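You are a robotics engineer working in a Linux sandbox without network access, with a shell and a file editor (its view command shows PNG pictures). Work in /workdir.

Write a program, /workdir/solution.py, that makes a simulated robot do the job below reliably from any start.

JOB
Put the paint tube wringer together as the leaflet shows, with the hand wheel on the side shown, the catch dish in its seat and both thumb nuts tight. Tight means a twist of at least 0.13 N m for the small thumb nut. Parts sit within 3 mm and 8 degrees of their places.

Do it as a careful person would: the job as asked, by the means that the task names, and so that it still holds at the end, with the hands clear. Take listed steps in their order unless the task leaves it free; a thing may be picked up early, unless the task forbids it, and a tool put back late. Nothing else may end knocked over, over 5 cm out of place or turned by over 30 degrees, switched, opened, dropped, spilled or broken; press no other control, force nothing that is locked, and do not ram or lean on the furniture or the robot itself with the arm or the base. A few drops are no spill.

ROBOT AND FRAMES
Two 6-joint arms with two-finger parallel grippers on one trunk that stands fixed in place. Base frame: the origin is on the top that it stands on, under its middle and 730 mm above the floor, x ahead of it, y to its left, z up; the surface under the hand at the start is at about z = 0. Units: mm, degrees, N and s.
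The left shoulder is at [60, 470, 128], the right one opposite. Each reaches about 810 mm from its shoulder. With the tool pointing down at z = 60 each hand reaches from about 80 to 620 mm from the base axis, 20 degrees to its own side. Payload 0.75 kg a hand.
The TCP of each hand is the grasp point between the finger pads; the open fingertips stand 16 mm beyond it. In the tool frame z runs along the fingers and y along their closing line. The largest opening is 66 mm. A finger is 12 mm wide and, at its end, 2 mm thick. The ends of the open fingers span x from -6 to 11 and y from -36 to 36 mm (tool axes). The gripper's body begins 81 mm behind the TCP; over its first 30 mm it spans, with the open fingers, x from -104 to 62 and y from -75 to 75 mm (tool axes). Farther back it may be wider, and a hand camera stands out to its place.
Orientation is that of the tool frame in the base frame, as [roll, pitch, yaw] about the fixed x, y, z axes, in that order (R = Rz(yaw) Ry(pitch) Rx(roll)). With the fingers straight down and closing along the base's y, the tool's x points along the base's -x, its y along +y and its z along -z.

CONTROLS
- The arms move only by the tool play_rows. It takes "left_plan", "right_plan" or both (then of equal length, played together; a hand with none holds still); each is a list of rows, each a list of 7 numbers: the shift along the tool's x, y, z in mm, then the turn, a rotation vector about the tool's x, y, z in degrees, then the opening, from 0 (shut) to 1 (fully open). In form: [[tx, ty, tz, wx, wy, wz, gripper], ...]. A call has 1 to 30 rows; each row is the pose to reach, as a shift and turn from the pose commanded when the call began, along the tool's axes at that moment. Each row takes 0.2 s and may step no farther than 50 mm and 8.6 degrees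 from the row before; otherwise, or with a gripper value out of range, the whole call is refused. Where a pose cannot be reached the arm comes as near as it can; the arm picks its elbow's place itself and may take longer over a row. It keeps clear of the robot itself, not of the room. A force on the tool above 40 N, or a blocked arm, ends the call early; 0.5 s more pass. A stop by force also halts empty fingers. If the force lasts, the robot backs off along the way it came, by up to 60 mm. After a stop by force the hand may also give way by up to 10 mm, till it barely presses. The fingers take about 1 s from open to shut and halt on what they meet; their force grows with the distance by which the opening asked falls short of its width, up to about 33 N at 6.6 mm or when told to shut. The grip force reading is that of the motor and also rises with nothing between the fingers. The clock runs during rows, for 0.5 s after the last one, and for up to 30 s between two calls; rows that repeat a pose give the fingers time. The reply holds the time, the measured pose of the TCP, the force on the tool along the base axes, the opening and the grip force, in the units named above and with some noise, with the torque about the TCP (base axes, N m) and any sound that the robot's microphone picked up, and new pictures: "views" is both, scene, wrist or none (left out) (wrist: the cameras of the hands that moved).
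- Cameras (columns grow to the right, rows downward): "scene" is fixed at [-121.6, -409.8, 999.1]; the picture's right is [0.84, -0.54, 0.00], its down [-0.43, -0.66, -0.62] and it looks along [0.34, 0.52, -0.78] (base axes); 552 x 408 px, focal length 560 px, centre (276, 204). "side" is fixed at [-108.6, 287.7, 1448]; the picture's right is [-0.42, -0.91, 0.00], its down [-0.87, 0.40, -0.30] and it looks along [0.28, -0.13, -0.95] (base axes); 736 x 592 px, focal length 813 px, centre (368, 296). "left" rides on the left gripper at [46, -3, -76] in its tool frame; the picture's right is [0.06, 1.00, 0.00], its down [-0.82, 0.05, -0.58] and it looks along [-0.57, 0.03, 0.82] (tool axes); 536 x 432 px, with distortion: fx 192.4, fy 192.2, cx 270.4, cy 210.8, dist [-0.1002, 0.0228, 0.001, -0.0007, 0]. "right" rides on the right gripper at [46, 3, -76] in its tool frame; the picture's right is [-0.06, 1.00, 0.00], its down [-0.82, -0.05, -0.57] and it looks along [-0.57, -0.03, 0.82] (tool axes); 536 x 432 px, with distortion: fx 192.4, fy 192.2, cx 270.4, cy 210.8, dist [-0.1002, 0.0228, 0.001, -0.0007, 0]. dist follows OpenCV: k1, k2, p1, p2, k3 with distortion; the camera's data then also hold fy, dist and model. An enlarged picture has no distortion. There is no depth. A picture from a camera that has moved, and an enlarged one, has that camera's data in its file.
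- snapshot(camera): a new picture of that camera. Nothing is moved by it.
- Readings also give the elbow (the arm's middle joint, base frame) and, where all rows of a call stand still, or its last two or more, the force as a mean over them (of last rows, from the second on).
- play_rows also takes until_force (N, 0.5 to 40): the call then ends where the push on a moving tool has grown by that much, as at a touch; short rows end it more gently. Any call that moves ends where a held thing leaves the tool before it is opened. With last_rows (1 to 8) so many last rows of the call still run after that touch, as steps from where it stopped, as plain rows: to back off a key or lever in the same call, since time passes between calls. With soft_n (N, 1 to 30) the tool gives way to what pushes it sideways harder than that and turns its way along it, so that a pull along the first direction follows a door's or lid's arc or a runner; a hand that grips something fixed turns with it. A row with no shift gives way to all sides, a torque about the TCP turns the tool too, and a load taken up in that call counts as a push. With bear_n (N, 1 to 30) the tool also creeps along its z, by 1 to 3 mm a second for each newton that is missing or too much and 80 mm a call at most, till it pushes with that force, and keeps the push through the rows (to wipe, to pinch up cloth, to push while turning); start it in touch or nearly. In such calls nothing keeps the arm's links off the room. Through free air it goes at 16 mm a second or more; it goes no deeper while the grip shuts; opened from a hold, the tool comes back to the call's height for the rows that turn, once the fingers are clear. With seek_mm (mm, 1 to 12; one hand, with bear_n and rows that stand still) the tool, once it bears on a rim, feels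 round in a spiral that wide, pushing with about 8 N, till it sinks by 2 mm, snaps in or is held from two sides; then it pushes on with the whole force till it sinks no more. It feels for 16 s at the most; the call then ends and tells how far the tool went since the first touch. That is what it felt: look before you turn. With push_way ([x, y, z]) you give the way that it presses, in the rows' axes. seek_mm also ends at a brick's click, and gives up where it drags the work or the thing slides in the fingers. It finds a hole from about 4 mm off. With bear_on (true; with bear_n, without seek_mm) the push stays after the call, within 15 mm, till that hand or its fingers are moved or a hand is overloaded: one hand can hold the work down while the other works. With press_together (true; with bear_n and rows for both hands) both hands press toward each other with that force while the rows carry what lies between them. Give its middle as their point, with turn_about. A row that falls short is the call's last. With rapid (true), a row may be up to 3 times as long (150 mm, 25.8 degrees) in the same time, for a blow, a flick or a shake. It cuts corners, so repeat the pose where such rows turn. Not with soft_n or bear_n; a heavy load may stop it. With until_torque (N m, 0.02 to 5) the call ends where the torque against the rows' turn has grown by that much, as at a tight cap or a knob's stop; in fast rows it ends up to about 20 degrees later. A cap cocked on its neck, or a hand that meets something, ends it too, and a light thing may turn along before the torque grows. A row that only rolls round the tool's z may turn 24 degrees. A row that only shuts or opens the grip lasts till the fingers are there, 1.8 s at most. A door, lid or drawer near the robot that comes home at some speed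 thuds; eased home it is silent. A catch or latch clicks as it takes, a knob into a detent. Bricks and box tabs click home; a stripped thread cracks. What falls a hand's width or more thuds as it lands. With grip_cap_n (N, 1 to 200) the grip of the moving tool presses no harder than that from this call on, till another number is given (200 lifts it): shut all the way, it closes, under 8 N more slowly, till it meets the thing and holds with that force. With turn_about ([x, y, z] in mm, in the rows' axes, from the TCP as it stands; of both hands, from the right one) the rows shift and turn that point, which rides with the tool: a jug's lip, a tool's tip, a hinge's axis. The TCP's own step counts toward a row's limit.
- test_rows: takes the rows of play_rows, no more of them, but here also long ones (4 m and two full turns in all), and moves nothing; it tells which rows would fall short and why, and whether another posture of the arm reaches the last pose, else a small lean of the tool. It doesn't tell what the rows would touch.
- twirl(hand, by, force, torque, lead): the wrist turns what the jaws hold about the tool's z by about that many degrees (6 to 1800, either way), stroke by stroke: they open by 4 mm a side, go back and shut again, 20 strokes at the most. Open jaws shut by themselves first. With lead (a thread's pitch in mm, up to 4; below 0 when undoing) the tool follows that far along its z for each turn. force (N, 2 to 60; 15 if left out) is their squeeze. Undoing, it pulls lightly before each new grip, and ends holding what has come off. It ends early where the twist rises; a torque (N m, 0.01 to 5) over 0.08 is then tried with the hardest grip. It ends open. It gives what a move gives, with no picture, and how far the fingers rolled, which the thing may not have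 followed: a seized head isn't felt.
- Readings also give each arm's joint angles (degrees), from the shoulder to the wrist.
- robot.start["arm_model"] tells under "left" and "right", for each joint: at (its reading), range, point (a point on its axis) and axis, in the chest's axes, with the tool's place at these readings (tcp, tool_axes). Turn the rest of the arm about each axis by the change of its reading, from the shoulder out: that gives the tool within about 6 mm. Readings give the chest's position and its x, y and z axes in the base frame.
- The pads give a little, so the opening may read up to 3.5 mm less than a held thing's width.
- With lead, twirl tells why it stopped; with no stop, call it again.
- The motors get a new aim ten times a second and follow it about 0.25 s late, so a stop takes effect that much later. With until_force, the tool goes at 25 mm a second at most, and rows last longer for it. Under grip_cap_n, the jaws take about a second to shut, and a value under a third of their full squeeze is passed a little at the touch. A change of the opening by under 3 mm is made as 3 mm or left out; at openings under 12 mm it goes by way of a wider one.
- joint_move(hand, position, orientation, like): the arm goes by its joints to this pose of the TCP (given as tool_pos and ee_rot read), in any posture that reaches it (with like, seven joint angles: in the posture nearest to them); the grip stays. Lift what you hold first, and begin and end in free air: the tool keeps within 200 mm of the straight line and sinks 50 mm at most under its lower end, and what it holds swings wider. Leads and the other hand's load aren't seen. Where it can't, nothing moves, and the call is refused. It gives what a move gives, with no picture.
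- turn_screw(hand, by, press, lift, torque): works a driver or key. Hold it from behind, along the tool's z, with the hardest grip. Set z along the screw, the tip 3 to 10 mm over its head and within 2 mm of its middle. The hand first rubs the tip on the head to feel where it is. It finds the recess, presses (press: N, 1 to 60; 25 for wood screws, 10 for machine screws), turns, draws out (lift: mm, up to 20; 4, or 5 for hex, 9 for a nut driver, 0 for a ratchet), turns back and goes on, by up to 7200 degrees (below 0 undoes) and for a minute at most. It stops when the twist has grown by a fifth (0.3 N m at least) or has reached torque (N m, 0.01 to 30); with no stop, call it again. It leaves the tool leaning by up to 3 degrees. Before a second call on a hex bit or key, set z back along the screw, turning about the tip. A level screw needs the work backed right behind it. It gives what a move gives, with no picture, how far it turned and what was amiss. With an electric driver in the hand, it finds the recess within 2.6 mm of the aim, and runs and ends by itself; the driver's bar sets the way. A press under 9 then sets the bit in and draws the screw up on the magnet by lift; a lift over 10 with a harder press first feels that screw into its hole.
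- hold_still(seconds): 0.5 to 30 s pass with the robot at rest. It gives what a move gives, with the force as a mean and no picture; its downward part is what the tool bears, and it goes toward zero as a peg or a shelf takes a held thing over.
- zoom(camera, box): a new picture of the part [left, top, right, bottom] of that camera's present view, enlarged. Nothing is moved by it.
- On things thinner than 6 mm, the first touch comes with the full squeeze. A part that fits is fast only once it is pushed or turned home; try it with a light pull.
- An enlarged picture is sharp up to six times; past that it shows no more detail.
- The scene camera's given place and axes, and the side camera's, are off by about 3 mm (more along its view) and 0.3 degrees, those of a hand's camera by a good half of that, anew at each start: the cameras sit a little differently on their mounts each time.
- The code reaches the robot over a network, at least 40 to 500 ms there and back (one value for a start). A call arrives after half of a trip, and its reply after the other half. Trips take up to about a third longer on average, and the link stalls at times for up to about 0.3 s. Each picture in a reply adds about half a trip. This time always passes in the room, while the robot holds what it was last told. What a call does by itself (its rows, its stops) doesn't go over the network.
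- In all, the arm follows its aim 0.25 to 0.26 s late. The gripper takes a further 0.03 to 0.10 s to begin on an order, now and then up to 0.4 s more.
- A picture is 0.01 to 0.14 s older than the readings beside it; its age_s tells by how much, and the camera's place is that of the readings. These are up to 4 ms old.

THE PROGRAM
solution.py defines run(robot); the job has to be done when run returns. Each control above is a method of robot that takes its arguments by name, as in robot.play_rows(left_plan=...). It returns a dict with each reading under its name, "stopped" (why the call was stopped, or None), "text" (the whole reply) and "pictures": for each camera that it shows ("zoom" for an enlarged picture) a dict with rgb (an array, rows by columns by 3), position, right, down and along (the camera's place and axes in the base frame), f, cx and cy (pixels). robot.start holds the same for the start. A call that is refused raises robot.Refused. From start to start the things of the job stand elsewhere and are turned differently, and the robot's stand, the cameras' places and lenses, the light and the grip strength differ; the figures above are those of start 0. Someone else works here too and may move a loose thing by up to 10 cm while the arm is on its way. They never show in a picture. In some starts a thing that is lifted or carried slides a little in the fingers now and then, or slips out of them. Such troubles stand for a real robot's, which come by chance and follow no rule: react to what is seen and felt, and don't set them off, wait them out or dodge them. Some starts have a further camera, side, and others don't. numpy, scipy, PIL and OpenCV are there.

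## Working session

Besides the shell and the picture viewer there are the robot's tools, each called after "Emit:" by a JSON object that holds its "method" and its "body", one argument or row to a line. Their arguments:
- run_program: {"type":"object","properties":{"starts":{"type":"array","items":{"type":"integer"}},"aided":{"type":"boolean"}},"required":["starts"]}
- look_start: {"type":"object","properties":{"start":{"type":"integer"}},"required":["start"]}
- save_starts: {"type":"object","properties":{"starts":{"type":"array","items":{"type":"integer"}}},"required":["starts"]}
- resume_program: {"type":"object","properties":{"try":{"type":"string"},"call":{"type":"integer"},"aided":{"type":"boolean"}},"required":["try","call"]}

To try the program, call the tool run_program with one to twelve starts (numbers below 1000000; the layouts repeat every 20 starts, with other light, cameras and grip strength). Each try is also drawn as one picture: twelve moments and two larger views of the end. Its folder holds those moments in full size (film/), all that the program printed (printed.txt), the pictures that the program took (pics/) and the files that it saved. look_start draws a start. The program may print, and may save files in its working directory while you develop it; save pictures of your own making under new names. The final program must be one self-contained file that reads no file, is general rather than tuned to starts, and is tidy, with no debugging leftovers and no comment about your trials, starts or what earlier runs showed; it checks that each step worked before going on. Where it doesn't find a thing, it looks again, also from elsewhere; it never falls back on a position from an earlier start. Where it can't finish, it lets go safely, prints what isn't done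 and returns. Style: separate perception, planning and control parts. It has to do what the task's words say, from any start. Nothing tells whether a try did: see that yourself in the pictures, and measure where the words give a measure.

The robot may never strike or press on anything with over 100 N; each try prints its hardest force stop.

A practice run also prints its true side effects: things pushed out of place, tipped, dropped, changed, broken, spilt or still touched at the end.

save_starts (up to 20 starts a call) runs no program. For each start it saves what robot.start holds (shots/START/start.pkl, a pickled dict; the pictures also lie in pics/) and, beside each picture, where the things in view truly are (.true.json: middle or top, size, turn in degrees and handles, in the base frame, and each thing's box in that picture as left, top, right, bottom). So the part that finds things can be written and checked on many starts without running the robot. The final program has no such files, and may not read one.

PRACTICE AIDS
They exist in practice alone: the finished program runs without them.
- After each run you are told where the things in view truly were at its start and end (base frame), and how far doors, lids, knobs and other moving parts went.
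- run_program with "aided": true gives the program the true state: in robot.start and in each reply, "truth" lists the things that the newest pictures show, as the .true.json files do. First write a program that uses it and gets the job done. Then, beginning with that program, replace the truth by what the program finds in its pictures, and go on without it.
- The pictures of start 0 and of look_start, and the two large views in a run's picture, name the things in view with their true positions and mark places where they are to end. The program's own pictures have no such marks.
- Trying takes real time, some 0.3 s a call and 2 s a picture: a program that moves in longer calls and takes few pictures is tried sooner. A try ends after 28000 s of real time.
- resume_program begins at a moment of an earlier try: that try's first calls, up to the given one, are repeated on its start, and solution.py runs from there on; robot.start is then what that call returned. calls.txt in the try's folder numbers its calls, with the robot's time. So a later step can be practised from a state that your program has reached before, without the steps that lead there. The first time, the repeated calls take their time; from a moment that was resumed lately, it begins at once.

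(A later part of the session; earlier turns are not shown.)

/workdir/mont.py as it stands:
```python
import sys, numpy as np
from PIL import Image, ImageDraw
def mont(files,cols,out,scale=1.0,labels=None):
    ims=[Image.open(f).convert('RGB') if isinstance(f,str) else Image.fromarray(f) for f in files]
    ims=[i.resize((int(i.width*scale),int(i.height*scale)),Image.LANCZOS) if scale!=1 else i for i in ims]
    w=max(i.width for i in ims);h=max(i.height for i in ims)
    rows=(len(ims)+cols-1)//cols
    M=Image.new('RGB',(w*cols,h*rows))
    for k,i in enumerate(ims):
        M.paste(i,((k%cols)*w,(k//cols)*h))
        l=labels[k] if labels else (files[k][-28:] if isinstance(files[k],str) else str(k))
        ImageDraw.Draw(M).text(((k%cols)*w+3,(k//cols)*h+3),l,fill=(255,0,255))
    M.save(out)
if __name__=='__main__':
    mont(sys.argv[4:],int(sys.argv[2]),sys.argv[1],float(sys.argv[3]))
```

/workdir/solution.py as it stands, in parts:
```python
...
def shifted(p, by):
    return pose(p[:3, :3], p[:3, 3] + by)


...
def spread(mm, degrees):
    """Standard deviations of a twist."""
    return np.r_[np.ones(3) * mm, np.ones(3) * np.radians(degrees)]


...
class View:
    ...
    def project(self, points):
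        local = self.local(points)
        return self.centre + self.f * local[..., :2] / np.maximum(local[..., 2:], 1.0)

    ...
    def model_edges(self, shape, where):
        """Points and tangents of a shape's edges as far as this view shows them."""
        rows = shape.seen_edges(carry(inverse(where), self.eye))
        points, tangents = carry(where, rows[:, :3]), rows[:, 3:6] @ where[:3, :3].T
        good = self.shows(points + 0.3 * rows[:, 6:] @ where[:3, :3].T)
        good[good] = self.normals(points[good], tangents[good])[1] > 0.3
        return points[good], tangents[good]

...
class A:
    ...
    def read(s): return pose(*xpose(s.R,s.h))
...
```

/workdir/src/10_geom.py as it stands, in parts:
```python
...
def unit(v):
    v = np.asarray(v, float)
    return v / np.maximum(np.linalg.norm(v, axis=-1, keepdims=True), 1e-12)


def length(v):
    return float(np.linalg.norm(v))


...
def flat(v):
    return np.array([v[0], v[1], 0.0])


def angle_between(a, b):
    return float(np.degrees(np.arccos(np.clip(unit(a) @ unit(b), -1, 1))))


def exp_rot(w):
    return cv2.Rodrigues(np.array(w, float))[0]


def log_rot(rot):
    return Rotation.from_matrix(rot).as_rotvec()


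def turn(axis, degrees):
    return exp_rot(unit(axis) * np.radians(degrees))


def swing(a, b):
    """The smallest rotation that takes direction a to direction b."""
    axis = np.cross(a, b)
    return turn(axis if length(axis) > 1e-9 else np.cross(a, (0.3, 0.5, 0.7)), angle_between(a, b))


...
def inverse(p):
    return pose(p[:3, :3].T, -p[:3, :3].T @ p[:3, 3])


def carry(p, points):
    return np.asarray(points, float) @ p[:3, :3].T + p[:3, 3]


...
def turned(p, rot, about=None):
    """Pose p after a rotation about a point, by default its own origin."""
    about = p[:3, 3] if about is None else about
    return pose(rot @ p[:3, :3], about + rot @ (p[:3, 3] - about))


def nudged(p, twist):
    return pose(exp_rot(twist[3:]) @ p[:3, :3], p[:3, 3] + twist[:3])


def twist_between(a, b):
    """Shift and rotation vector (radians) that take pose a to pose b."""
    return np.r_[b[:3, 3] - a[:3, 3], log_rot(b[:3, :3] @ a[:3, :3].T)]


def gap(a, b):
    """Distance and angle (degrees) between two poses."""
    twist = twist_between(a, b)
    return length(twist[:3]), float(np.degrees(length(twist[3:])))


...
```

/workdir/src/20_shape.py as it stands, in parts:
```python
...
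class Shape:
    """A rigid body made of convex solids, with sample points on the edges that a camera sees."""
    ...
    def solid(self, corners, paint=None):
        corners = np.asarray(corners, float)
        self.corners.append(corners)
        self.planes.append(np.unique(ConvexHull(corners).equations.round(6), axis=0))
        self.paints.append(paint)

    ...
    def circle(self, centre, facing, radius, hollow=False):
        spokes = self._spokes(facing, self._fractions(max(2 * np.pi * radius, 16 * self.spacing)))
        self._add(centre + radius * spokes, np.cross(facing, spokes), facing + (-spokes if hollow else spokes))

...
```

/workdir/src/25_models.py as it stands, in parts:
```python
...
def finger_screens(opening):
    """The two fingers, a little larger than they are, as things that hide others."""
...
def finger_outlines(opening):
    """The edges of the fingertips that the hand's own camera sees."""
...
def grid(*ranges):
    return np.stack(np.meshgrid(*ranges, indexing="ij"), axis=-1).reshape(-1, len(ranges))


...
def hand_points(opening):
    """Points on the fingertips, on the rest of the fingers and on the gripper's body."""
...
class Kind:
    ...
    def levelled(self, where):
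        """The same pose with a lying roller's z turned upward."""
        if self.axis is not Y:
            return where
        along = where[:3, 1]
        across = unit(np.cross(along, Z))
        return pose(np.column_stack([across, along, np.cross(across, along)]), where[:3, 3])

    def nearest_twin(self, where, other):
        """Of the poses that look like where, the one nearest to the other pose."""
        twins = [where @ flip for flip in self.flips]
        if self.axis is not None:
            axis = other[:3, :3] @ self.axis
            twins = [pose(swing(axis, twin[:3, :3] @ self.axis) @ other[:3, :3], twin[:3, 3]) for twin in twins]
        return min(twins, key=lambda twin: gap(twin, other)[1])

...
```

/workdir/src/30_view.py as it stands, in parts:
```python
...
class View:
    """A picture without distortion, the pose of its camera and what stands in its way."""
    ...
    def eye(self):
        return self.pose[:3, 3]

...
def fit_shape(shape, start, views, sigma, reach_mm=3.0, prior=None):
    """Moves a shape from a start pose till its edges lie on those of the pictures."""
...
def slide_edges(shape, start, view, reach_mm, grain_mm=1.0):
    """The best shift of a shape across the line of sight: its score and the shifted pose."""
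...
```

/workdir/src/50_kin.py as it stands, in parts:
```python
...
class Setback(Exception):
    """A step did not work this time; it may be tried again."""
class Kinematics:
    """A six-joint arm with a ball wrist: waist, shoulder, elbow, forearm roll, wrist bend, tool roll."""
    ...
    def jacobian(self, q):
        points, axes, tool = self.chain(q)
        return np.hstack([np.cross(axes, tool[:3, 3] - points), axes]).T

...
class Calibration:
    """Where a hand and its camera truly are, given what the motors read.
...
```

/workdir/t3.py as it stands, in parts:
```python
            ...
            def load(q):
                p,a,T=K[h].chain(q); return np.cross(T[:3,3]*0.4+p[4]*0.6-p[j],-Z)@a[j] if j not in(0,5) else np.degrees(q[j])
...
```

```bash
cd /workdir && cat > src/55_arm.py <<'EOF'


class Arm:
    """Moves one hand to true poses, making up for the sag and the friction of its soft joints."""

    WIDEST = 66.0
    SAG = np.radians([0, -0.0025, -0.002, -0.006, -0.006, 0])      # per mm of the weight's lever
    STICK = np.radians([0.27, 0.0, 0.36, 0.1, 0.08, 0.32])         # lead at which a joint breaks loose
    STICK_LOADED = np.radians([0, 0.0016, 0, 0, 0, 0])
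    STILL = np.radians([0.06, 0.08, 0.1, 0.1, 0.1, 0.2])           # smaller steps are not worth a lead

    def __init__(self, robot, side):
        self.robot, self.side = robot, side
        self.kinematics = Kinematics(robot.start["arm_model"][side], robot.start["chest position"])
        self.droop = np.zeros(6)      # learnt additions to the sag and to the lead
        self.drag = np.zeros(6)
        self.grip = 1.0
        self.command = None           # the pose last commanded; None where it is not known
        self.adrift = True
        self._note(robot.start)
        mount = inverse(self.reading) @ View(robot.start["pictures"][side]).pose
        self.calibration = Calibration(self.kinematics, mount)

    @property
    def tool(self):
        return self.calibration.tool(self.q)

    @property
    def camera(self):
        return self.tool @ self.calibration.mount()

    def reaches(self, tools, margin=4.0):
        return self.kinematics.reaches(pose(None, -self.calibration.errors[9:12]) @ tools, margin)

    def posture(self, tools):
        """The joints' true angles in degrees."""
        return np.degrees(self.kinematics.joints(pose(None, -self.calibration.errors[9:12]) @ tools))

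    def _note(self, reply):
        rot = Rotation.from_euler("xyz", reply[self.side + "_ee_rot"], degrees=True).as_matrix()
        self.reading = pose(rot, reply[self.side + "_tool_pos"])
        self.q = self.kinematics.joints(self.reading)
        self.opening = float(reply[self.side + "_opening"])

    def _aim(self, q, way=0.0):
        """The pose to command so that the joints come to q, moving the given way."""
        levers = self.kinematics.levers(q)
        lead = np.maximum(self.STICK + self.STICK_LOADED * np.abs(levers) + self.drag, 0)
        return self.kinematics.tool(q + self.SAG * levers + self.droop + way * lead)

    def _lose_command(self):
        self.command, self.adrift = self._aim(self.q), True

    def _play(self, aims, **options):
        """Commands these poses in turn, in as few calls as the limits of a row allow."""
        steps = []
        for before, aim in zip([self.command] + aims, aims):
            mm, degrees = gap(before, aim)
            count = int(max(mm / 40, degrees / 8.3)) + 1
            steps += [nudged(before, twist_between(before, aim) * (i + 1) / count) for i in range(count)]
        while steps:
            rows = []
            for step in steps[:30]:
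                move = twist_between(pose(), inverse(self.command) @ step)
                if length(move[3:]) > 2.9:
                    break
                rows.append([float(x) for x in (*move[:3], *np.degrees(move[3:]), self.grip)])
            reply = self.robot.play_rows(**{self.side + "_plan": rows}, **options)
            self.command, steps = steps[len(rows) - 1], steps[len(rows):]
            self._note(reply)
            if reply["stopped"]:
                self._lose_command()
                raise Setback(f"the {self.side} arm stopped: {reply['stopped']}")

    def _drive(self, joint_path, free):
        """Runs through joint angles. In free air it then eases off and learns from what it missed by."""
        way, aims = np.zeros(6), []
        for before, q in zip([self.q] + joint_path, joint_path):
            way = np.clip(way + (q - before) / self.STILL, -1, 1)
            aims.append(self._aim(q, way))
        self._play(aims + ([aims[-1]] * 2 + [self._aim(joint_path[-1])] if free else []))
        if free:
            short = np.clip(joint_path[-1] - self.q, -0.01, 0.01) * np.abs(way)
            self.droop = np.clip(self.droop + 0.5 * short, -0.03, 0.03)
            self.drag = np.clip(self.drag + 0.15 * short * way, -0.004, 0.006)

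    def swing_to(self, tool):
        """Goes by the joints through free air, which also sets the command anew."""
        aim = self._aim(self.calibration.joints(tool))
        angles = Rotation.from_matrix(aim[:3, :3]).as_euler("xyz", degrees=True)
        reply = self.robot.joint_move(hand=self.side, position=aim[:3, 3].tolist(), orientation=angles.tolist())
        self._note(reply)
        self.command, self.adrift = aim, False
        if reply["stopped"]:
            self._lose_command()

    def follow(self, tools, pace=25.0, free=True):
        """Goes along a path of tool poses, by at most pace mm a row, with a gentle start and end."""
        tools = [self.tool] + list(tools)
        joints = np.array([self.q] + [self.calibration.joints(tool) for tool in tools[1:]])
        efforts = np.array([gap(a, b) for a, b in zip(tools, tools[1:])]) / (pace, 7.5)
        done = np.r_[0, np.cumsum(efforts.max(1) + 1e-6)]
        count = int(np.ceil(done[-1] + min(2 * done[-1], 3)))
        speeds = np.minimum(np.minimum(np.arange(count), np.arange(count)[::-1]) + 1, 4)
        marks = done[-1] * np.cumsum(speeds) / speeds.sum()
        self._drive(list(np.column_stack([np.interp(marks, done, angles) for angles in joints.T])), free)

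    def glide(self, tool, pace=10.0, free=True):
        """Goes straight to a tool pose."""
        start = self.tool
        move = twist_between(start, tool)
        count = int(length(move[:3]) / 6) + 1
        self.follow([nudged(start, move * (i + 1) / count) for i in range(count)], pace, free)

    def settle(self, tool, mm=0.5, degrees=0.9, tries=10):
        """Brings the fingertips over their place to within mm; returns what they still miss by."""
        for attempt in range(tries + 1):
            here = self.tool
            miss = np.r_[carry(tool, FINGERTIP * Z) - carry(here, FINGERTIP * Z), twist_between(here, tool)[3:]]
            near = abs(miss[2]) < 2 * mm and np.degrees(length(miss[3:])) < degrees
            if attempt == tries or (near and length(miss[:2]) < mm * (1 + attempt / tries)):
                return length(miss[:2])
            if near and length(miss[:2]) < 1.5:
                self._flick(miss)
            else:
                self._drive([self.calibration.joints(tool)], free=True)

    def _flick(self, miss):
        """Takes up a small sideways miss with the wrist, whose joints stick the least."""
        effect = self.kinematics.jacobian(self.q)[[0, 1, 5], 3:] * [[1.08], [1.08], [100]]
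        wanted = miss[[0, 1, 5]] * [1, 1, 100]
        step = np.r_[0, 0, 0, np.linalg.solve(effect.T @ effect + 400 * np.eye(3), effect.T @ wanted)]
        q, way = self.q + step, np.clip(step / self.STILL, -1, 1)
        # Very small changes of the command are ignored, so the shoulder's play is run through first.
        self._play([self._aim(q, way - 0.7 * np.eye(6)[1]), self._aim(q, way)])
        self.droop[3:] += 0.5 * (q - self.q)[3:] * np.abs(way[3:])

    def open_to(self, mm):
        self.grip = float(np.clip(mm / self.WIDEST, 0, 1))
        self._play([self.command])

    def shut(self):
        self.grip = 0.0
        self._play([self.command] * 2)

    def twirl(self, **options):
        reply = self.robot.twirl(hand=self.side, **options)
        self._note(reply)
        self.grip = float(np.clip(self.opening / self.WIDEST, 0, 1))
        self._lose_command()
        return reply
EOF
cat > src/60_plan.py <<'EOF'


# ======================================================================================
# Planning
# ======================================================================================

class Terrain:
    """The height of whatever stands on each square millimetre of the table."""

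    CORNER, SIZE = np.array([-150, -750]), np.array([1000, 1500])

    def __init__(self, bodies, under=None):
        self.height = np.zeros(self.SIZE, np.float32) if under is None else under.height.copy()
        self.widened = {0: self.height}
        for shape, where in bodies:
            for corners, planes in zip(shape.corners, shape.planes):
                self._stamp(carry(where, corners), planes @ inverse(where))

    def _stamp(self, corners, planes):
        low, high = self._cells(corners.min(0)), self._cells(corners.max(0)) + 1
        xs, ys = np.ogrid[low[0]:high[0], low[1]:high[1]]
        top, bottom = np.full(high - low, corners[:, 2].max()), np.full(high - low, corners[:, 2].min())
        for a, b, c, d in planes:
            level = -(a * (xs + self.CORNER[0]) + b * (ys + self.CORNER[1]) + d) / (c if abs(c) > 1e-6 else 1e-6)
            top, bottom = (np.minimum(top, level), bottom) if c >= -1e-6 else (top, np.maximum(bottom, level))
        patch = self.height[low[0]:high[0], low[1]:high[1]]
        patch[:] = np.maximum(patch, np.where(top >= bottom, top, 0))

    def _cells(self, points):
        return np.clip(np.round(points[..., :2]).astype(int) - self.CORNER, 0, self.SIZE - 1)

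    def under(self, points, within=0):
        """The greatest height within so many mm of each point."""
        if within not in self.widened:
            disc = cv2.getStructuringElement(cv2.MORPH_ELLIPSE, (2 * within + 1,) * 2)
            self.widened[within] = cv2.dilate(self.height, disc)
        cells = self._cells(np.asarray(points))
        return self.widened[within][cells[..., 0], cells[..., 1]]

    def headroom(self, poses, points, within):
        """For each pose, how far the lowest of these points stays above the terrain."""
        placed = points @ poses[:, :3, :3].transpose(0, 2, 1) + poses[:, None, :3, 3]
        return (placed[..., 2] - self.under(placed, within)).min(1)

    def hand_room(self, tools, opening, berths=(1, 3, 8)):
        """The same for a hand, with a berth each for its fingertips, its fingers and its body."""
        return np.min([self.headroom(tools, points, within) - above for points, within, above
                       in zip(hand_points(round(opening)), berths, (1, 3, 8))], axis=0)


class Move:
    """One carry of a part: the arm, the grasp, and the part's poses before and after."""

    def __init__(self, cost, arm, grasp, opening, start, end):
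        self.cost, self.arm, self.grasp, self.opening = cost, arm, grasp, opening
        self.start, self.end = start, end
        self.final = True

    @property
    def tool(self):
        return self.start @ self.grasp.tool


def way_out(tool):
    """The most upward direction in which open fingers leave what lies between them."""
    return unit(Z - tool[2, 1] * tool[:3, 1])


class Planner:
    """Chooses arm and grasp for a part, and a stop on the way where one carry will not do."""

    STANDOFF = 35.0      # height from which the hand looks at a part
    RELEASE = 7.0        # by so much the fingers open to let go

    def __init__(self, arms, terrain, kind):
        self.arms, self.terrain, self.kind = arms, terrain, kind
        self.widths = np.array([grasp.width for grasp in kind.grasps])

    def _ratings(self, arm, where, rise, gapes):
        """For each grasp its least cost at this pose, with the twin pose and the gape that give it."""
        twins = where @ self.kind.twins
        tools = (twins[:, None] @ self.kind.tools[None]).reshape(-1, 4, 4)
        widths = np.tile(self.widths, len(twins))
        tilt = np.degrees(np.arccos(np.clip(-tools[:, 2, 2], -1, 1)))
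        cost, gape = np.full(len(tools), np.inf), np.zeros(len(tools))
        for width in np.unique(widths):
            some = np.flatnonzero((tilt < 57) & (widths == width))
            if len(some):
                some = some[arm.reaches(tools[some]) & arm.reaches(pose(None, rise * Z) @ tools[some])]
            if not len(some):
                continue
            angles = np.abs(arm.posture(tools[some]))
            strain = (0.3 * tilt[some] + 0.01 * tilt[some] ** 2 + 2.0 * np.maximum(42 - angles[:, 2], 0)
                      + 0.03 * angles[:, 5] + np.maximum(angles[:, 5] - 150, 0) + np.maximum(35 - angles[:, 4], 0))
            for rank, extra in enumerate(gapes):
                opening = min(width + extra, arm.WIDEST)
                tight = self.terrain.hand_room(tools[some], opening, (4, 7, 16)) < 0
                price = np.where(self.terrain.hand_room(tools[some], opening) < 0, np.inf, strain + 15 * tight + 8 * rank)
                gape[some] = np.where(price < cost[some], opening, gape[some])
                cost[some] = np.minimum(price, cost[some])
        cost, gape = cost.reshape(len(twins), -1), gape.reshape(len(twins), -1)
        best = cost.argmin(0)
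        return cost.min(0), twins[best], gape[best, np.arange(len(best))]

    def _taking(self, arm, where):
        return self._ratings(arm, where, self.STANDOFF, (16, 8))

    def _leaving(self, arm, where, rise):
        return self._ratings(arm, where, rise, (self.RELEASE,))

    def _best(self, takings, leavings):
        moves = []
        for arm in self.arms:
            (taking, starts, gapes), (leaving, ends, _) = takings[arm], leavings[arm]
            costs = taking + leaving + [grasp.cost for grasp in self.kind.grasps]
            i = costs.argmin()
            moves.append(Move(costs[i], arm, self.kind.grasps[i], gapes[i], starts[i], ends[i]))
        return min(moves, key=lambda move: move.cost)

    def _stops(self, start, goal):
        """Resting poses on free level ground: between the arms, and near where the part is."""
        room = int(self.kind.shape.radius) + 8
        spots = grid(np.arange(110, 460, 10.0), np.arange(-450, 460, 10.0), [0.0])
        spots[:, 2] = self.terrain.under(spots)
        rim = [self.terrain.under(spots + turn(Z, a) @ (room * X)) for a in range(0, 360, 45)]
        level = (np.min(rim, axis=0) > spots[:, 2] - 1) & (spots[:, 2] < BOARD_TOP + 1)
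        level &= self.terrain.under(spots, room) < spots[:, 2] + 1
        cramped = 60.0 * (self.terrain.under(spots, room + 20) > spots[:, 2] + 1) + 40.0 * (spots[:, 2] < 1)
        farther = np.max([np.linalg.norm((spots - arm.kinematics.shoulder)[:, :2], axis=1) for arm in self.arms], axis=0)
        detour = np.linalg.norm(spots - (goal[:3, 3] + start[:3, 3]) / 2, axis=1)
        for price in (farther, detour):
            spot = spots[np.where(level, price + cramped, np.inf).argmin()]
            for rank, rest in enumerate(self.kind.rests):
                round_ = self.kind.axis is not None and abs((rest @ self.kind.axis)[2]) > 0.9
                lowest = (self.kind.shape.hull @ rest[2]).min()
                for yaw in [0] if round_ else range(0, 360, 45):
                    yield rank, pose(turn(Z, yaw) @ rest, spot - lowest * Z)

    def next_move(self, start, goal, rise):
        """The next carry towards the goal, which is entered from rise mm above."""
        takings = {arm: self._taking(arm, self.kind.levelled(start)) for arm in self.arms}
        leavings = {arm: self._leaving(arm, goal, rise) for arm in self.arms}
        best = self._best(takings, leavings)
        if best.cost < 75:
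            return best
        for rank, stop in sorted(self._stops(start, goal), key=lambda entry: entry[0]):
            if rank and best.cost < 500:
                break
            first = self._best(takings, {arm: self._leaving(arm, stop, self.STANDOFF) for arm in self.arms})
            if first.cost + 50 < best.cost:
                second = self._best({arm: self._taking(arm, stop) for arm in self.arms}, leavings)
                first.cost += 50 + min(second.cost, 500 + 5 * angle_between(stop[:3, 2], Z))
                first.final = False
                best = min(best, first, key=lambda move: move.cost)
        if not np.isfinite(best.cost):
            raise Setback(f"no grasp reaches the {self.kind.name}")
        return best


def route(arm, end, terrain, load=None, headroom=25.0):
    """Tool poses from where the hand is to an end pose, just high enough to clear the terrain."""
    start = arm.tool
    rolls = np.radians([arm.posture(start)[5], arm.posture(end)[5]])
    lean = log_rot(swing(start[:3, 2], end[:3, 2]))
    count = int(max(length(end[:3, 3] - start[:3, 3]) / 8, abs(np.diff(rolls)[0]) / 0.08, length(lean) / 0.05)) + 2
    shares = np.linspace(0, 1, count)
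    outward = unit(flat((start[:3, 3] + end[:3, 3]) / 2 - arm.kinematics.shoulder))
    points = np.vstack(hand_points(round(arm.opening)) + (() if load is None else (load,)))
    margin = 0.0 if arm.reaches(start, 0.0) and arm.reaches(end, 0.0) else -6.0
    choices = []
    for bulge, room in itertools.product((0, -50, 50, -110, 110), (headroom, 8.0)):
        tools = np.array([pose(exp_rot(lean * s) @ start[:3, :3], (1 - s) * start[:3, 3] + s * end[:3, 3]
                               + bulge * np.sin(np.pi * s) * outward) for s in shares])
        spins = np.interp(shares, (0, 1), rolls) - np.radians(arm.posture(tools)[:, 5])
        tools = np.array([tool @ pose(exp_rot(spin * Z)) for tool, spin in zip(tools, spins)])
        free = terrain.headroom(tools, points, 8)
        away = [np.linalg.norm((tools - tools[i])[:, :3] @ (-100, 0, -80, 1), axis=1)
                + np.linalg.norm((tools - tools[i])[:, :3, 3], axis=1) for i in (0, -1)]
        wanted = np.min([np.full(count, room), max(free[0], 0) + 0.3 * away[0], max(free[-1], 0) + 0.3 * away[1]], axis=0)
        lift = ndimage.maximum_filter1d(np.maximum(wanted - free, 0), 5)
        heights = tools[:, 2, 3] + lift
        tools[:, 2, 3] = np.minimum(np.maximum.accumulate(heights), np.maximum.accumulate(heights[::-1])[::-1])
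        if arm.reaches(tools, margin).all():
            choices.append((lift.max() + 0.5 * abs(bulge) - 10 * room, list(tools) + [end]))
    if not choices:
        raise Setback(f"the {arm.side} arm has no free way")
    return min(choices, key=lambda choice: choice[0])[1]
EOF
cat > src/40_eyes.py <<'EOF'


class Camera:
    """Takes enlarged pictures of places, with the camera's pose as well as it is known."""

    def __init__(self, robot, name, arm=None):
        self.robot, self.name, self.arm = robot, name, arm
        self.lens = robot.start["pictures"][name]
        self.size = np.array(self.lens["rgb"].shape[1::-1])
        self.fixed_pose = View(self.lens).pose

    @property
    def pose(self):
        return self.fixed_pose if self.arm is None else self.arm.camera

    def pixels(self, points):
        """Where points fall on the plain picture, with its distortion."""
        local = carry(inverse(self.pose), points)
        xy = np.clip(local[:, :2] / np.maximum(local[:, 2:], 1.0), -1.8, 1.8)
        k1, k2 = self.lens["dist"][:2] if "dist" in self.lens else (0, 0)
        squared = (xy ** 2).sum(1, keepdims=True)
        return (self.lens["cx"], self.lens["cy"]) + self.lens["f"] * xy * (1 + k1 * squared + k2 * squared ** 2)

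    def look(self, points, margin_mm, screens=()):
        """An enlarged picture that holds these points with a margin around them."""
        cloud = (np.asarray(points, float).reshape(-1, 1, 3) + margin_mm * np.vstack([np.eye(3), -np.eye(3)]) @ self.pose[:3, :3].T)
        pixels = np.clip(self.pixels(cloud.reshape(-1, 3)), 0, self.size)
        half = self.size / 2 * np.clip((np.ptp(pixels, axis=0) / self.size).max(), 1 / 6, 1)
        middle = np.clip((pixels.min(0) + pixels.max(0)) / 2, half, self.size - half)
        box = [int(round(x)) for x in (*(middle - half), *(middle + half))]
        view = View(self.robot.zoom(camera=self.name, box=box)["pictures"]["zoom"])
        view.pose = self.pose
        view.screens = list(screens)
        if self.arm is not None:
            view.screens.append((finger_screens(self.arm.opening), self.arm.tool))
        return view


def locate(shape, guess, view, sigma, reach_mm, turns=(0,), axis=Z, grain_mm=0.7):
    """The best fit of a shape near a guess, which may be off by reach_mm and by these turns."""
    middle = carry(guess, shape.middle)
    slides = [slide_edges(shape, turned(guess, turn(axis, angle), middle), view, reach_mm, grain_mm) for angle in turns]
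    starts = [where for _, where in sorted(slides, key=lambda slide: -slide[0])[:3]] + [guess]
    fits = [fit_shape(shape, start, [view], sigma, 3.5 * grain_mm, guess) for start in starts]
    best = max(fits, key=lambda fit: fit.support)
    return fit_shape(shape, best.pose, [view], sigma, 1.5 * grain_mm, guess)
EOF
```

```text
(no output)
```

```bash
cd /workdir && cat > exp/m1.py <<'EOF'

import pickle, time
np.set_printoptions(precision=2,suppress=True,linewidth=170)
def tw(t): return f"{t[:3].round(2)} {np.degrees(t[3:]).round(2)}"
def show(p): return f"{p[:3,3].round(2)} {Rotation.from_matrix(p[:3,:3]).as_euler('xyz',degrees=True).round(2)}"
N=[0]; REC=[]
def draw(view,items,tag):
    im=view.rgb.copy()
    for k,(shape,where) in enumerate(items):
        p,t=view.model_edges(shape,where)
        for u in view.project(p): cv2.circle(im,(int(round(u[0]*16)),int(round(u[1]*16))),10,[(255,0,255),(0,255,255)][k%2],-1,cv2.LINE_AA,4)
    N[0]+=1; cv2.imwrite(f'd{N[0]:03d}_{tag}.jpg',im[...,::-1])
    REC.append(dict(tag=tag,rgb=view.rgb,f=view.f,centre=view.centre,pose=view.pose,where=[w for s,w in items]))
class Rec:
    def __init__(s,robot): s.r=robot; s.start=robot.start
    def __getattr__(s,n):
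        def f(**k):
            r=getattr(s.r,n)(**k)
            extra=[l for l in r['text'].split('\n') if not l.startswith(('left','right','chest','time'))]
            if n not in('zoom','snapshot') and extra: print('   !',n,r.get('time'),' | '.join(extra)[:600])
            if 'time' in r: s.last=r
            return r
        return f
def run(robot):
    try: go(Rec(robot))
    finally: pickle.dump(REC,open('rec.pkl','wb'))
def truth(robot):
    T={}
    for c in ('scene','side'):
        for t in robot.snapshot(camera=c)['truth']: T[(t['name'],tuple(t['centre']))]=t
    return list(T.values())
def aimed(at,target,roll,arm):
    tool=pose(swing(Z,unit(target-at)),at)
    for _ in range(4):
        tool=tool@pose(turn(Z,roll-arm.posture(tool)[5]))
        eye=carry(tool,arm.calibration.first_mount[:3,3])
        tool=turned(tool,swing(tool[:3,:3]@turn(Y,-6)@Z,target-eye))
    return tool
def go(robot):
    arms={h:Arm(robot,h) for h in ('left','right')}
    cams={h:Camera(robot,h,arms[h]) for h in arms}
    park={h:pose(turn(Y,180),(300,s*450,220)) for h,s in (('left',1),('right',-1))}
    for h in arms: arms[h].swing_to(park[h])
    T=truth(robot)
    F=pose(None,np.array([t for t in T if 'frame' in t['name']][0]['centre'])+(26,0,-44))
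    KN={'hand wheel roller':WHEEL_ROLLER,'plain roller':PLAIN_ROLLER,'bearing block':BLOCK,'bridge bar':BRIDGE,'small thumb nut':NUT,'catch dish':DISH}
    parts=[]
    for t in T:
        if t['name'] in KN:
            k=KN[t['name']]; R=turn(Z,t['yaw']+90); parts.append([k,pose(R,t['centre']-R@k.shape.middle),False])
    fixed=Shape(); yF=F[1,3]
    fixed.solid([(x,yF+y,z) for x,z in ((505,0),(650,268),(720,0)) for y in (-280,280)]); fixed.box((-50,50),(-50,50),(0,900))
    for s in (-1,1): fixed.rod((60,s*470,0),(60,s*470,20),105,None); fixed.rod((60,s*470,0),(60,s*470,170),70,None)
    ground=Terrain([(fixed,pose()),(BOARD,F),(FRAME,F)])
    def terrain(skip=None): return Terrain([(p[0].shape,p[1]) for p in parts if p is not skip],ground)
    for h,arm in arms.items():
        sh=finger_outlines(arm.opening); v=cams[h].look(carry(arm.tool,sh.samples[:,:3]),4); v.screens=[]; v.pose=arm.calibration.first_mount
        f=locate(sh,pose(),v,spread(4,0.001),6); draw(v,[(sh,f.pose)],'fing'); print(h,'fingers',show(f.pose),f.support)
        arm.calibration.first_mount=inverse(f.pose)@arm.calibration.first_mount
        mid=carry(F,FRAME.middle); d=unit(flat(arm.kinematics.shoulder-mid)); far=max(0,length(flat(arm.kinematics.shoulder-mid))-540); s=np.sign(d[1])
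        for dist,ang,z,roll in ((120,0,210,0),(260,-45,230,70),(300,0,220,-20),(150,30,170,-90),(60,0,150,-150),(50,0,150,120)):
            t0=time.time()
            tool=aimed(flat(mid)+far*d+dist*turn(Z,s*ang)@d+z*Z,mid,roll,arm)
            arm.follow(route(arm,tool,terrain(),headroom=40),40)
            first=len(arm.calibration.sightings)<2
            v=cams[h].look(carry(F,FRAME.hull),35 if first else 12)
            f=locate(FRAME,F,v,spread(15,4),50 if first else 20,(-6,-3,0,3,6) if first else (-2,0,2),grain_mm=1.5)
            draw(v,[(FRAME,f.pose)],'cal'); print(h,'miss',tw(twist_between(arm.tool,tool)),'frame',tw(twist_between(F,f.pose)),round(f.support,2),round(time.time()-t0,1))
            if f.support>0.6: arm.calibration.add(arm.q,v.pose,f,F)
        print((arm.calibration.errors/Calibration.DOUBT).round(1))
        arm.follow(route(arm,park[h],terrain()),40)
    steps=[(WHEEL_ROLLER,(0,0,22),48),(PLAIN_ROLLER,(0,0,42.5),27.5),(BLOCK,(0,45,46.5),19.5),(BLOCK,(0,-45,46.5),19.5),(BRIDGE,(0,0,66),22),(NUT,(16,45,74),14),(NUT,(-16,-45,74),14),(DISH,SEAT-4*Z,4)]
    active=None
    for kind,at,entry in steps:
        part=[p for p in parts if p[0] is kind and not p[2]][0]; tag=kind.name.split()[-1]
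        while not part[2]:
            goal=F@pose(None,at); t0=time.time()
            m=Planner(list(arms.values()),terrain(part),kind).next_move(part[1],goal,entry+22)
            arm=m.arm; h=arm.side; cam=cams[h]
            print('==',kind.name,h,'final',m.final,round(m.cost),show(m.tool),'->',show(m.end@m.grasp.tool),round(time.time()-t0,1),'t',robot.last['time'])
            if active not in (None,arm): active.follow(route(active,park[active.side],terrain()),40)
            active=arm
            arm.open_to(66)
            arm.follow(route(arm,shifted(m.tool,35*way_out(m.tool)),terrain()),35)
            if arm.adrift: arm.swing_to(arm.tool)
            v=cam.look(carry(part[1],kind.shape.hull),10)
            sg=np.r_[6,6,1.5,np.radians([1,1,8])] if kind.axis is not Y else spread(5,8)
            f=locate(kind.shape,part[1],v,sg,10,(-4,-2,0,2,4) if kind.axis is not Z else (0,))
            draw(v,[(kind.shape,f.pose)],tag+'_see'); print(' seen',tw(twist_between(part[1],f.pose)),round(f.support,2))
            part[1]=f.pose
            start=kind.nearest_twin(f.pose,m.start); tool=start@m.grasp.tool
            arm.open_to(m.opening); arm.glide(shifted(tool,14*way_out(tool))); arm.settle(shifted(tool,14*way_out(tool)),1.5,2); arm.glide(tool,5); e=arm.settle(tool,0.7,1.5)
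            print(' at grasp',tw(twist_between(arm.tool,tool)))
            arm.shut(); print(' shut',arm.opening,robot.last[h+'_grip_force'],tw(twist_between(arm.tool,tool)))
            arm.glide(shifted(tool,22*Z),7)
            hold=inverse(m.grasp.tool)
            def inhand(hold):
                v=cam.look(carry(arm.tool@hold,kind.shape.hull),4); v.pose=arm.calibration.mount(); v.screens=[(finger_screens(arm.opening),pose())]
                f=locate(kind.shape,hold,v,np.r_[3,1,3,np.radians([2,6,2])],3,(-5,0,5),Y)
                draw(v,[(kind.shape,f.pose)],tag+'_hand'); print(' in hand',tw(twist_between(hold,f.pose)),round(f.support,2),arm.opening); return f.pose
            hold=inhand(hold)
            arm.follow(route(arm,shifted(m.end,(entry+22 if m.final else 20)*Z)@inverse(hold),terrain(part),carry(hold,np.vstack(kind.shape.corners)),15),25)
            hold=inhand(hold); end=m.end
            if m.final:
                v=cam.look(carry(F,FRAME.hull),4,[(kind.shape,arm.tool@hold)]+[(p[0].shape,p[1]) for p in parts if p[2]])
                f=locate(FRAME,F,v,spread(1.5,0.3),3); draw(v,[(FRAME,f.pose),(kind.shape,arm.tool@hold)],tag+'_frame'); print(' frame',tw(twist_between(F,f.pose)),round(f.support,2),f.count)
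                end=f.pose@inverse(F)@end
            en=entry if m.final else 0
            tool=end@inverse(hold)
            arm.glide(shifted(tool,(en+4)*Z),6); t0=robot.last['time']; e=arm.settle(shifted(tool,(en+4)*Z),0.4)
            print(' hover',tw(twist_between(end,arm.tool@hold)),'took',round(robot.last['time']-t0,1))
            for z in ([en-6,-3] if en>8 and kind is not NUT else [en-7]):
                arm.glide(shifted(tool,z*Z),2 if z>0 else 4,free=False); print('  aim',z,tw(twist_between(end,arm.tool@hold)),robot.last[h+'_force'])
            hold=inhand(hold)
            if kind is NUT and m.final:
                for c in ('scene','side'): draw(Camera(robot,c).look([goal[:3,3]],30),[],'nut_'+c)
                for i in range(5):
                    r=arm.twirl(by=720 if i==0 else 1800,force=25,torque=0.2,lead=1.0)
                    print('  twirl',r['stopped'],tw(twist_between(end,arm.tool@hold)),arm.opening,[t['centre'] for t in truth(robot) if 'nut' in t['name']])
                    draw(cam.look([goal[:3,3]+10*Z],30),[],'twirl')
                    if r['stopped'] or 'twist' in r['text']: break
            else:
                arm.glide(arm.tool,free=False)
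                arm.open_to(m.grasp.width+7)
            arm.glide(shifted(arm.tool,max(35,en+20)*way_out(arm.tool)),7); arm.open_to(66)
            v=cam.look(carry(end,kind.shape.hull),10,[(FRAME,F)]+[(p[0].shape,p[1]) for p in parts if p[2]])
            f=locate(kind.shape,end,v,spread(3,4),4); draw(v,[(kind.shape,f.pose)],tag+'_done'); print(' done',tw(twist_between(end,f.pose)),round(f.support,2))
            part[1]=m.end; part[2]=m.final
    active.follow(route(active,park[active.side],terrain()),40)
    for c in ('scene','side'): draw(Camera(robot,c).look([F[:3,3]+40*Z],60),[],'end_'+c)
EOF
cat src/*.py exp/m1.py > solution.py && python3 -c "import solution"
```

```text
(no output)
```

Emit:
{"method": "run_program", "body": {
  "starts": [9],
  "aided": true
}}

```text
start 9: the program crashed; ended at 5 s after 4 calls; force stops 0; side effects: none; picture: runs/009_start9/film.png
truly, at the start (base frame, mm): hand wheel roller middle [208.0, 138.0, 23.0], turned 39.0 degrees; plain roller middle [385.0, 210.0, 30.0], turned -90.0 degrees; bearing block middle [470.0, 290.0, 22.0], turned -136.0 degrees; bearing block middle [328.0, 255.0, 22.0], turned -17.0 degrees; bridge bar middle [385.0, -190.0, 26.0], turned -90.0 degrees; catch dish middle [271.0, -146.0, 21.0], turned 38.0 degrees; small thumb nut middle [330.0, -319.0, 19.0], turned -105.0 degrees; small thumb nut middle [272.0, -277.0, 19.0], turned 165.0 degrees; wringer frame middle [334.0, 5.0, 56.0], turned -90.0 degrees; tube wringer board middle [340.0, 5.0, 15.0], turned -90.0 degrees; tube wringer leaflet middle [618.0, 16.0, 133.0], turned -90.0 degrees
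truly, at the end (base frame, mm): hand wheel roller middle [208.0, 138.0, 23.0], turned 39.0 degrees; plain roller middle [385.0, 210.0, 30.0], turned -90.0 degrees; bearing block middle [470.0, 290.0, 22.0], turned -136.0 degrees; bearing block middle [328.0, 255.0, 22.0], turned -17.0 degrees; bridge bar middle [385.0, -190.0, 26.0], turned -90.0 degrees; catch dish middle [271.0, -146.0, 21.0], turned 38.0 degrees; small thumb nut middle [330.0, -319.0, 19.0], turned -105.0 degrees; small thumb nut middle [272.0, -277.0, 19.0], turned 165.0 degrees
Traceback (most recent call last):
  File "solution.py", line 1174, in run
    try: go(Rec(robot))
         ~~^^^^^^^^^^^^
  File "solution.py", line 1194, in go
    F=pose(None,np.array([t for t in T if 'frame' in t['name']][0]['centre'])+(26,0,-44))
                         ~~~~~~~~~~~~~~~~~~~~~~~~~~~~~~~~~~~~~~^^^
IndexError: list index out of range
```

```bash
cd /workdir && ls runs/009_start9 runs/009_start9/pics && cat runs/009_start9/printed.txt | head -20; cat runs/009_start9/calls.txt; python3 -c "
import pickle
L=pickle.load(open('runs/008_start6/log.pkl','rb'))
for n,k,r in L[:12]: print(n,len(r.get('truth') or []),[t['name'] for t in (r.get('truth') or [])][:12])
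L=pickle.load(open('runs/005_start0/log.pkl','rb'))
for n,k,r in L[:6]: print(n,k,len(r.get('truth') or []))
"
```

```text
runs/009_start9:
calls.txt
film
film.png
pics
printed.txt
rec.pkl
solution.py

runs/009_start9/pics:
000_left.json
000_left.png
000_right.json
000_right.png
000_scene.json
000_scene.png
000_side.json
000_side.png
003_scene.json
003_scene.png
004_side.json
004_side.png
Traceback (most recent call last):
  File "solution.py", line 1174, in run
    try: go(Rec(robot))
         ~~^^^^^^^^^^^^
  File "solution.py", line 1194, in go
    F=pose(None,np.array([t for t in T if 'frame' in t['name']][0]['centre'])+(26,0,-44))
                         ~~~~~~~~~~~~~~~~~~~~~~~~~~~~~~~~~~~~~~^^^
IndexError: list index out of range
1 2.0 s joint_move
2 4.0 s joint_move
3 4.2 s snapshot
4 4.5 s snapshot
start 11 ['hand wheel roller', 'plain roller', 'bearing block', 'bearing block', 'bridge bar', 'catch dish', 'small thumb nut', 'small thumb nut', 'wringer frame', 'tube wringer board', 'tube wringer leaflet']
joint_move 11 ['hand wheel roller', 'plain roller', 'bearing block', 'bearing block', 'bridge bar', 'catch dish', 'small thumb nut', 'small thumb nut', 'wringer frame', 'tube wringer board', 'tube wringer leaflet']
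joint_move 10 ['hand wheel roller', 'plain roller', 'bearing block', 'bearing block', 'bridge bar', 'catch dish', 'small thumb nut', 'small thumb nut', 'wringer frame', 'tube wringer board']
play_rows 11 ['hand wheel roller', 'plain roller', 'bearing block', 'bearing block', 'bridge bar', 'catch dish', 'small thumb nut', 'small thumb nut', 'wringer frame', 'tube wringer board', 'tube wringer leaflet']
play_rows 11 ['hand wheel roller', 'plain roller', 'bearing block', 'bearing block', 'bridge bar', 'catch dish', 'small thumb nut', 'small thumb nut', 'wringer frame', 'tube wringer board', 'tube wringer leaflet']
play_rows 11 ['hand wheel roller', 'plain roller', 'bearing block', 'bearing block', 'bridge bar', 'catch dish', 'small thumb nut', 'small thumb nut', 'wringer frame', 'tube wringer board', 'tube wringer leaflet']
snapshot 11 ['hand wheel roller', 'plain roller', 'bearing block', 'bearing block', 'bridge bar', 'catch dish', 'small thumb nut', 'small thumb nut', 'wringer frame', 'tube wringer board', 'tube wringer leaflet']
zoom 11 ['hand wheel roller', 'plain roller', 'bearing block', 'bearing block', 'bridge bar', 'catch dish', 'small thumb nut', 'small thumb nut', 'wringer frame', 'tube wringer board', 'tube wringer leaflet']
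play_rows 11 ['hand wheel roller', 'plain roller', 'bearing block', 'bearing block', 'bridge bar', 'catch dish', 'small thumb nut', 'small thumb nut', 'wringer frame', 'tube wringer board', 'tube wringer leaflet']
play_rows 11 ['hand wheel roller', 'plain roller', 'bearing block', 'bearing block', 'bridge bar', 'catch dish', 'small thumb nut', 'small thumb nut', 'wringer frame', 'tube wringer board', 'tube wringer leaflet']
play_rows 11 ['hand wheel roller', 'plain roller', 'bearing block', 'bearing block', 'bridge bar', 'catch dish', 'small thumb nut', 'small thumb nut', 'wringer frame', 'tube wringer board', 'tube wringer leaflet']
play_rows 11 ['hand wheel roller', 'plain roller', 'bearing block', 'bearing block', 'bridge bar', 'catch dish', 'small thumb nut', 'small thumb nut', 'wringer frame', 'tube wringer board', 'tube wringer leaflet']
start {} 10
play_rows {'left_plan': [[2.547498336272509, 25.9033729014638, 11.300749125805739, 0.07509661359548404, -0.1124334961917011, -0.01308867737716962, 1.0], [5.094996672545018, 51.8067458029276, 22.601498251611478, 0.1501932271909681, -0.2248669923834022, -0.02617735475433924, 1.0], [7.6424950088175265, 77.7101187043914, 33.90224737741722, 0.22528984078645214, -0.3373004885751033, -0.03926603213150886, 1.0], [10.189993345090036, 103.6134916058552, 45.202996503222955, 0.3003864543819362, -0.4497339847668044, -0.05235470950867848, 1.0], [12.737491681362545, 129.516864507319, 56.50374562902869, 0.3754830679774202, -0.5621674809585054, -0.0654433868858481, 1.0], [15.284990017635053, 155.4202374087828, 67.80449475483444, 0.4505796815729043, -0.6746009771502066, -0.07853206426301772, 1.0], [17.832488353907564, 181.3236103102466, 79.10524388064017, 0.5256762951683883, -0.7870344733419077, -0.09162074164018734, 1.0], [20.379986690180072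, 207.2269832117104, 90.40599300644591, 0.6007729087638723, -0.8994679695336087, -0.10470941901735696, 1.0], [20.379986690180072, 207.2269832117104, 90.40599300644591, 0.6007729087638723, -0.8994679695336087, -0.10470941901735696, 1.0]]} 8
play_rows {'left_plan': [[1.107127354088304, 1.511601018020407, 1.381785578209986, -0.39964920798159986, 0.4003473368443934, 0.09860292429050194, 1.0], [1.107127354088304, 1.511601018020407, 1.381785578209986, -0.39964920798159986, 0.4003473368443934, 0.09860292429050194, 1.0]]} 8
snapshot {'camera': 'scene'} 8
zoom {'camera': 'scene', 'box': [175, 147, 277, 223], 'tag': 'hand wheel roller'} 8
zoom {'camera': 'scene', 'box': [247, 135, 333, 199], 'tag': 'plain roller'} 8
```

```bash
cd /workdir && python3 mont.py v/a.png 2 1 runs/009_start9/pics/003_scene.png runs/009_start9/pics/004_side.png; sed -n 1160,1196p solution.py; wc -l src/*.py
```

```text
        for u in view.project(p): cv2.circle(im,(int(round(u[0]*16)),int(round(u[1]*16))),10,[(255,0,255),(0,255,255)][k%2],-1,cv2.LINE_AA,4)
    N[0]+=1; cv2.imwrite(f'd{N[0]:03d}_{tag}.jpg',im[...,::-1])
    REC.append(dict(tag=tag,rgb=view.rgb,f=view.f,centre=view.centre,pose=view.pose,where=[w for s,w in items]))
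class Rec:
    def __init__(s,robot): s.r=robot; s.start=robot.start
    def __getattr__(s,n):
        def f(**k):
            r=getattr(s.r,n)(**k)
            extra=[l for l in r['text'].split('\n') if not l.startswith(('left','right','chest','time'))]
            if n not in('zoom','snapshot') and extra: print('   !',n,r.get('time'),' | '.join(extra)[:600])
            if 'time' in r: s.last=r
            return r
        return f
def run(robot):
    try: go(Rec(robot))
    finally: pickle.dump(REC,open('rec.pkl','wb'))
def truth(robot):
    T={}
    for c in ('scene','side'):
        for t in robot.snapshot(camera=c)['truth']: T[(t['name'],tuple(t['centre']))]=t
    return list(T.values())
def aimed(at,target,roll,arm):
    tool=pose(swing(Z,unit(target-at)),at)
    for _ in range(4):
        tool=tool@pose(turn(Z,roll-arm.posture(tool)[5]))
        eye=carry(tool,arm.calibration.first_mount[:3,3])
        tool=turned(tool,swing(tool[:3,:3]@turn(Y,-6)@Z,target-eye))
    return tool
def go(robot):
    arms={h:Arm(robot,h) for h in ('left','right')}
    cams={h:Camera(robot,h,arms[h]) for h in arms}
    park={h:pose(turn(Y,180),(300,s*450,220)) for h,s in (('left',1),('right',-1))}
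    for h in arms: arms[h].swing_to(park[h])
    T=truth(robot)
    F=pose(None,np.array([t for t in T if 'frame' in t['name']][0]['centre'])+(26,0,-44))
    KN={'hand wheel roller':WHEEL_ROLLER,'plain roller':PLAIN_ROLLER,'bearing block':BLOCK,'bridge bar':BRIDGE,'small thumb nut':NUT,'catch dish':DISH}
    parts=[]
   15 src/00_head.py
   96 src/10_geom.py
  131 src/20_shape.py
  206 src/25_models.py
  199 src/30_view.py
   46 src/40_eyes.py
  118 src/50_kin.py
  151 src/55_arm.py
  187 src/60_plan.py
 1149 total
```

View /workdir/v/a.png

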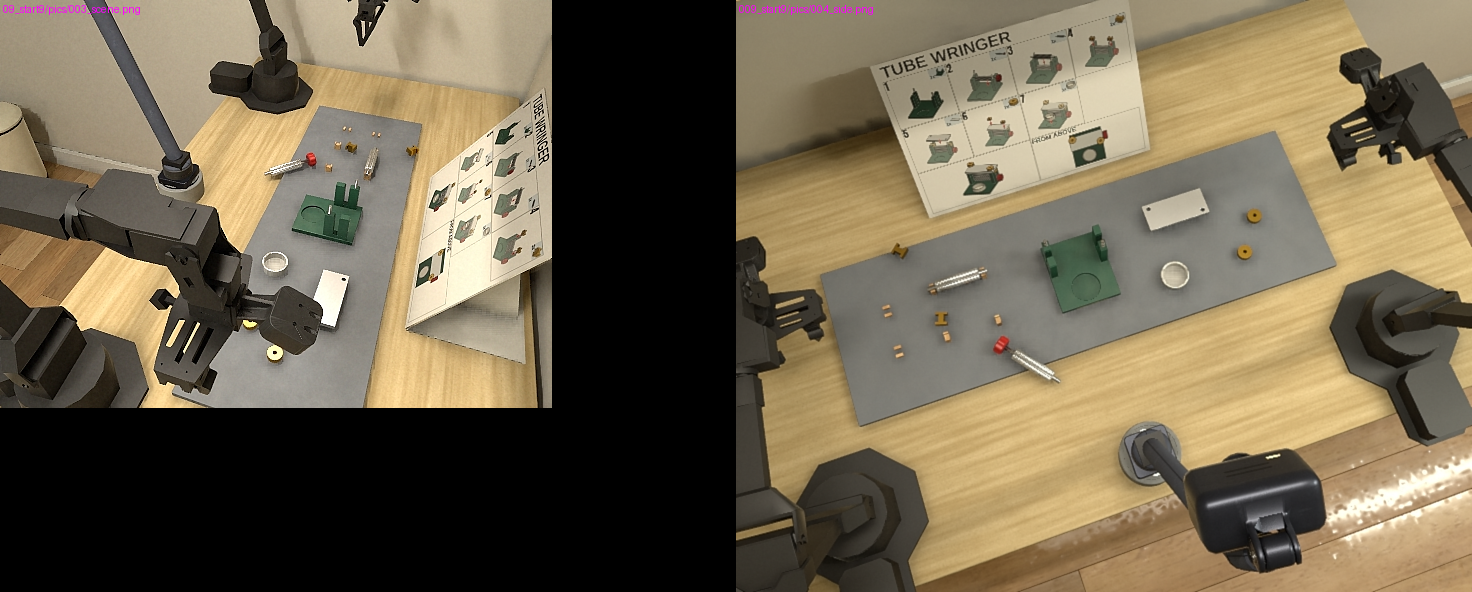

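```bash
cd /workdir && python3 - <<'EOF'
p='exp/m1.py'; s=open(p).read()
s=s.replace("""    T={}
    for c in ('scene','side'):
        for t in robot.snapshot(camera=c)['truth']: T[(t['name'],tuple(t['centre']))]=t
    return list(T.values())""","""    return robot.last.get('truth') or []""").replace("    T=truth(robot)\n","    T=robot.start['truth']; print([t['name'] for t in T],[t['name'] for t in truth(robot)])\n")
open(p,'w').write(s)
EOF
cat src/*.py exp/m1.py > solution.py
```

```text
(no output)
```

Emit:
{"method": "run_program", "body": {
  "starts": [9],
  "aided": true
}}

```text
start 9: the program crashed; ended at 17 s after 8 calls; force stops 0; side effects: none; picture: runs/010_start9/film.png
truly, at the start (base frame, mm): hand wheel roller middle [208.0, 138.0, 23.0], turned 39.0 degrees; plain roller middle [385.0, 210.0, 30.0], turned -90.0 degrees; bearing block middle [470.0, 290.0, 22.0], turned -136.0 degrees; bearing block middle [328.0, 255.0, 22.0], turned -17.0 degrees; bridge bar middle [385.0, -190.0, 26.0], turned -90.0 degrees; catch dish middle [271.0, -146.0, 21.0], turned 38.0 degrees; small thumb nut middle [330.0, -319.0, 19.0], turned -105.0 degrees; small thumb nut middle [272.0, -277.0, 19.0], turned 165.0 degrees; wringer frame middle [334.0, 5.0, 56.0], turned -90.0 degrees; tube wringer board middle [340.0, 5.0, 15.0], turned -90.0 degrees; tube wringer leaflet middle [618.0, 16.0, 133.0], turned -90.0 degrees
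truly, at the end (base frame, mm): hand wheel roller middle [208.0, 138.0, 23.0], turned 39.0 degrees; plain roller middle [385.0, 210.0, 30.0], turned -90.0 degrees; bearing block middle [470.0, 290.0, 22.0], turned -136.0 degrees; bearing block middle [328.0, 255.0, 22.0], turned -17.0 degrees; bridge bar middle [385.0, -190.0, 26.0], turned -90.0 degrees; catch dish middle [271.0, -146.0, 21.0], turned 38.0 degrees; small thumb nut middle [330.0, -319.0, 19.0], turned -105.0 degrees; small thumb nut middle [272.0, -277.0, 19.0], turned 165.0 degrees; wringer frame middle [334.0, 5.0, 56.0], turned -90.0 degrees; tube wringer board middle [340.0, 5.0, 15.0], turned -90.0 degrees
['hand wheel roller', 'plain roller', 'bearing block', 'bearing block', 'bridge bar', 'catch dish', 'small thumb nut', 'small thumb nut', 'wringer frame', 'tube wringer board', 'tube wringer leaflet'] ['hand wheel roller', 'plain roller', 'bearing block', 'bearing block', 'bridge bar', 'catch dish', 'small thumb nut', 'small thumb nut']
left fingers [ 0.62 -2.09  0.12] [-0.  0.  0.] 0.9870616944655418
left miss [ 0.78 -1.11 -0.3 ] [-0.16  0.17  0.18] frame [-1.49 -3.66  5.23] [-0.82  0.06  0.17] 0.84 2.6
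left miss [0.28 0.2  0.22] [-0.02 -0.24 -0.08] frame [-2.08  4.27 -7.6 ] [0.92 0.69 0.23] 0.82 2.5
   ! play_rows 17.1 the left upper arm leant on something, up to 37 N | stops so far: 1 | stopped in row 16 (left hand): the arm was blocked (upper arm on something outside); the commanded pose is now the measured one
Traceback (most recent call last):
  File "solution.py", line 1174, in run
    try: go(Rec(robot))
         ~~^^^^^^^^^^^^
  File "solution.py", line 1210, in go
    arm.follow(route(arm,tool,terrain(),headroom=40),40)
    ~~~~~~~~~~^^^^^^^^^^^^^^^^^^^^^^^^^^^^^^^^^^^^^^^^^^
  File "solution.py", line 917, in follow
    self._drive(list(np.column_stack([np.interp(marks, done, angles) for angles in joints.T])), free)
    ~~~~~~~~~~~^^^^^^^^^^^^^^^^^^^^^^^^^^^^^^^^^^^^^^^^^^^^^^^^^^^^^^^^^^^^^^^^^^^^^^^^^^^^^^^^^^^^^^
  File "solution.py", line 892, in _drive
    self._play(aims + ([aims[-1]] * 2 + [self._aim(joint_path[-1])] if free else []))
    ~~~~~~~~~~^^^^^^^^^^^^^^^^^^^^^^^^^^^^^^^^^^^^^^^^^^^^^^^^^^^^^^^^^^^^^^^^^^^^^^^
  File "solution.py", line 884, in _play
    raise Setback(f"the {self.side} arm stopped: {reply['stopped']}")
<run_path>.Setback: the left arm stopped: stopped in row 16 (left hand): the arm was blocked (upper arm on something outside); the commanded pose is now the measured one
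```

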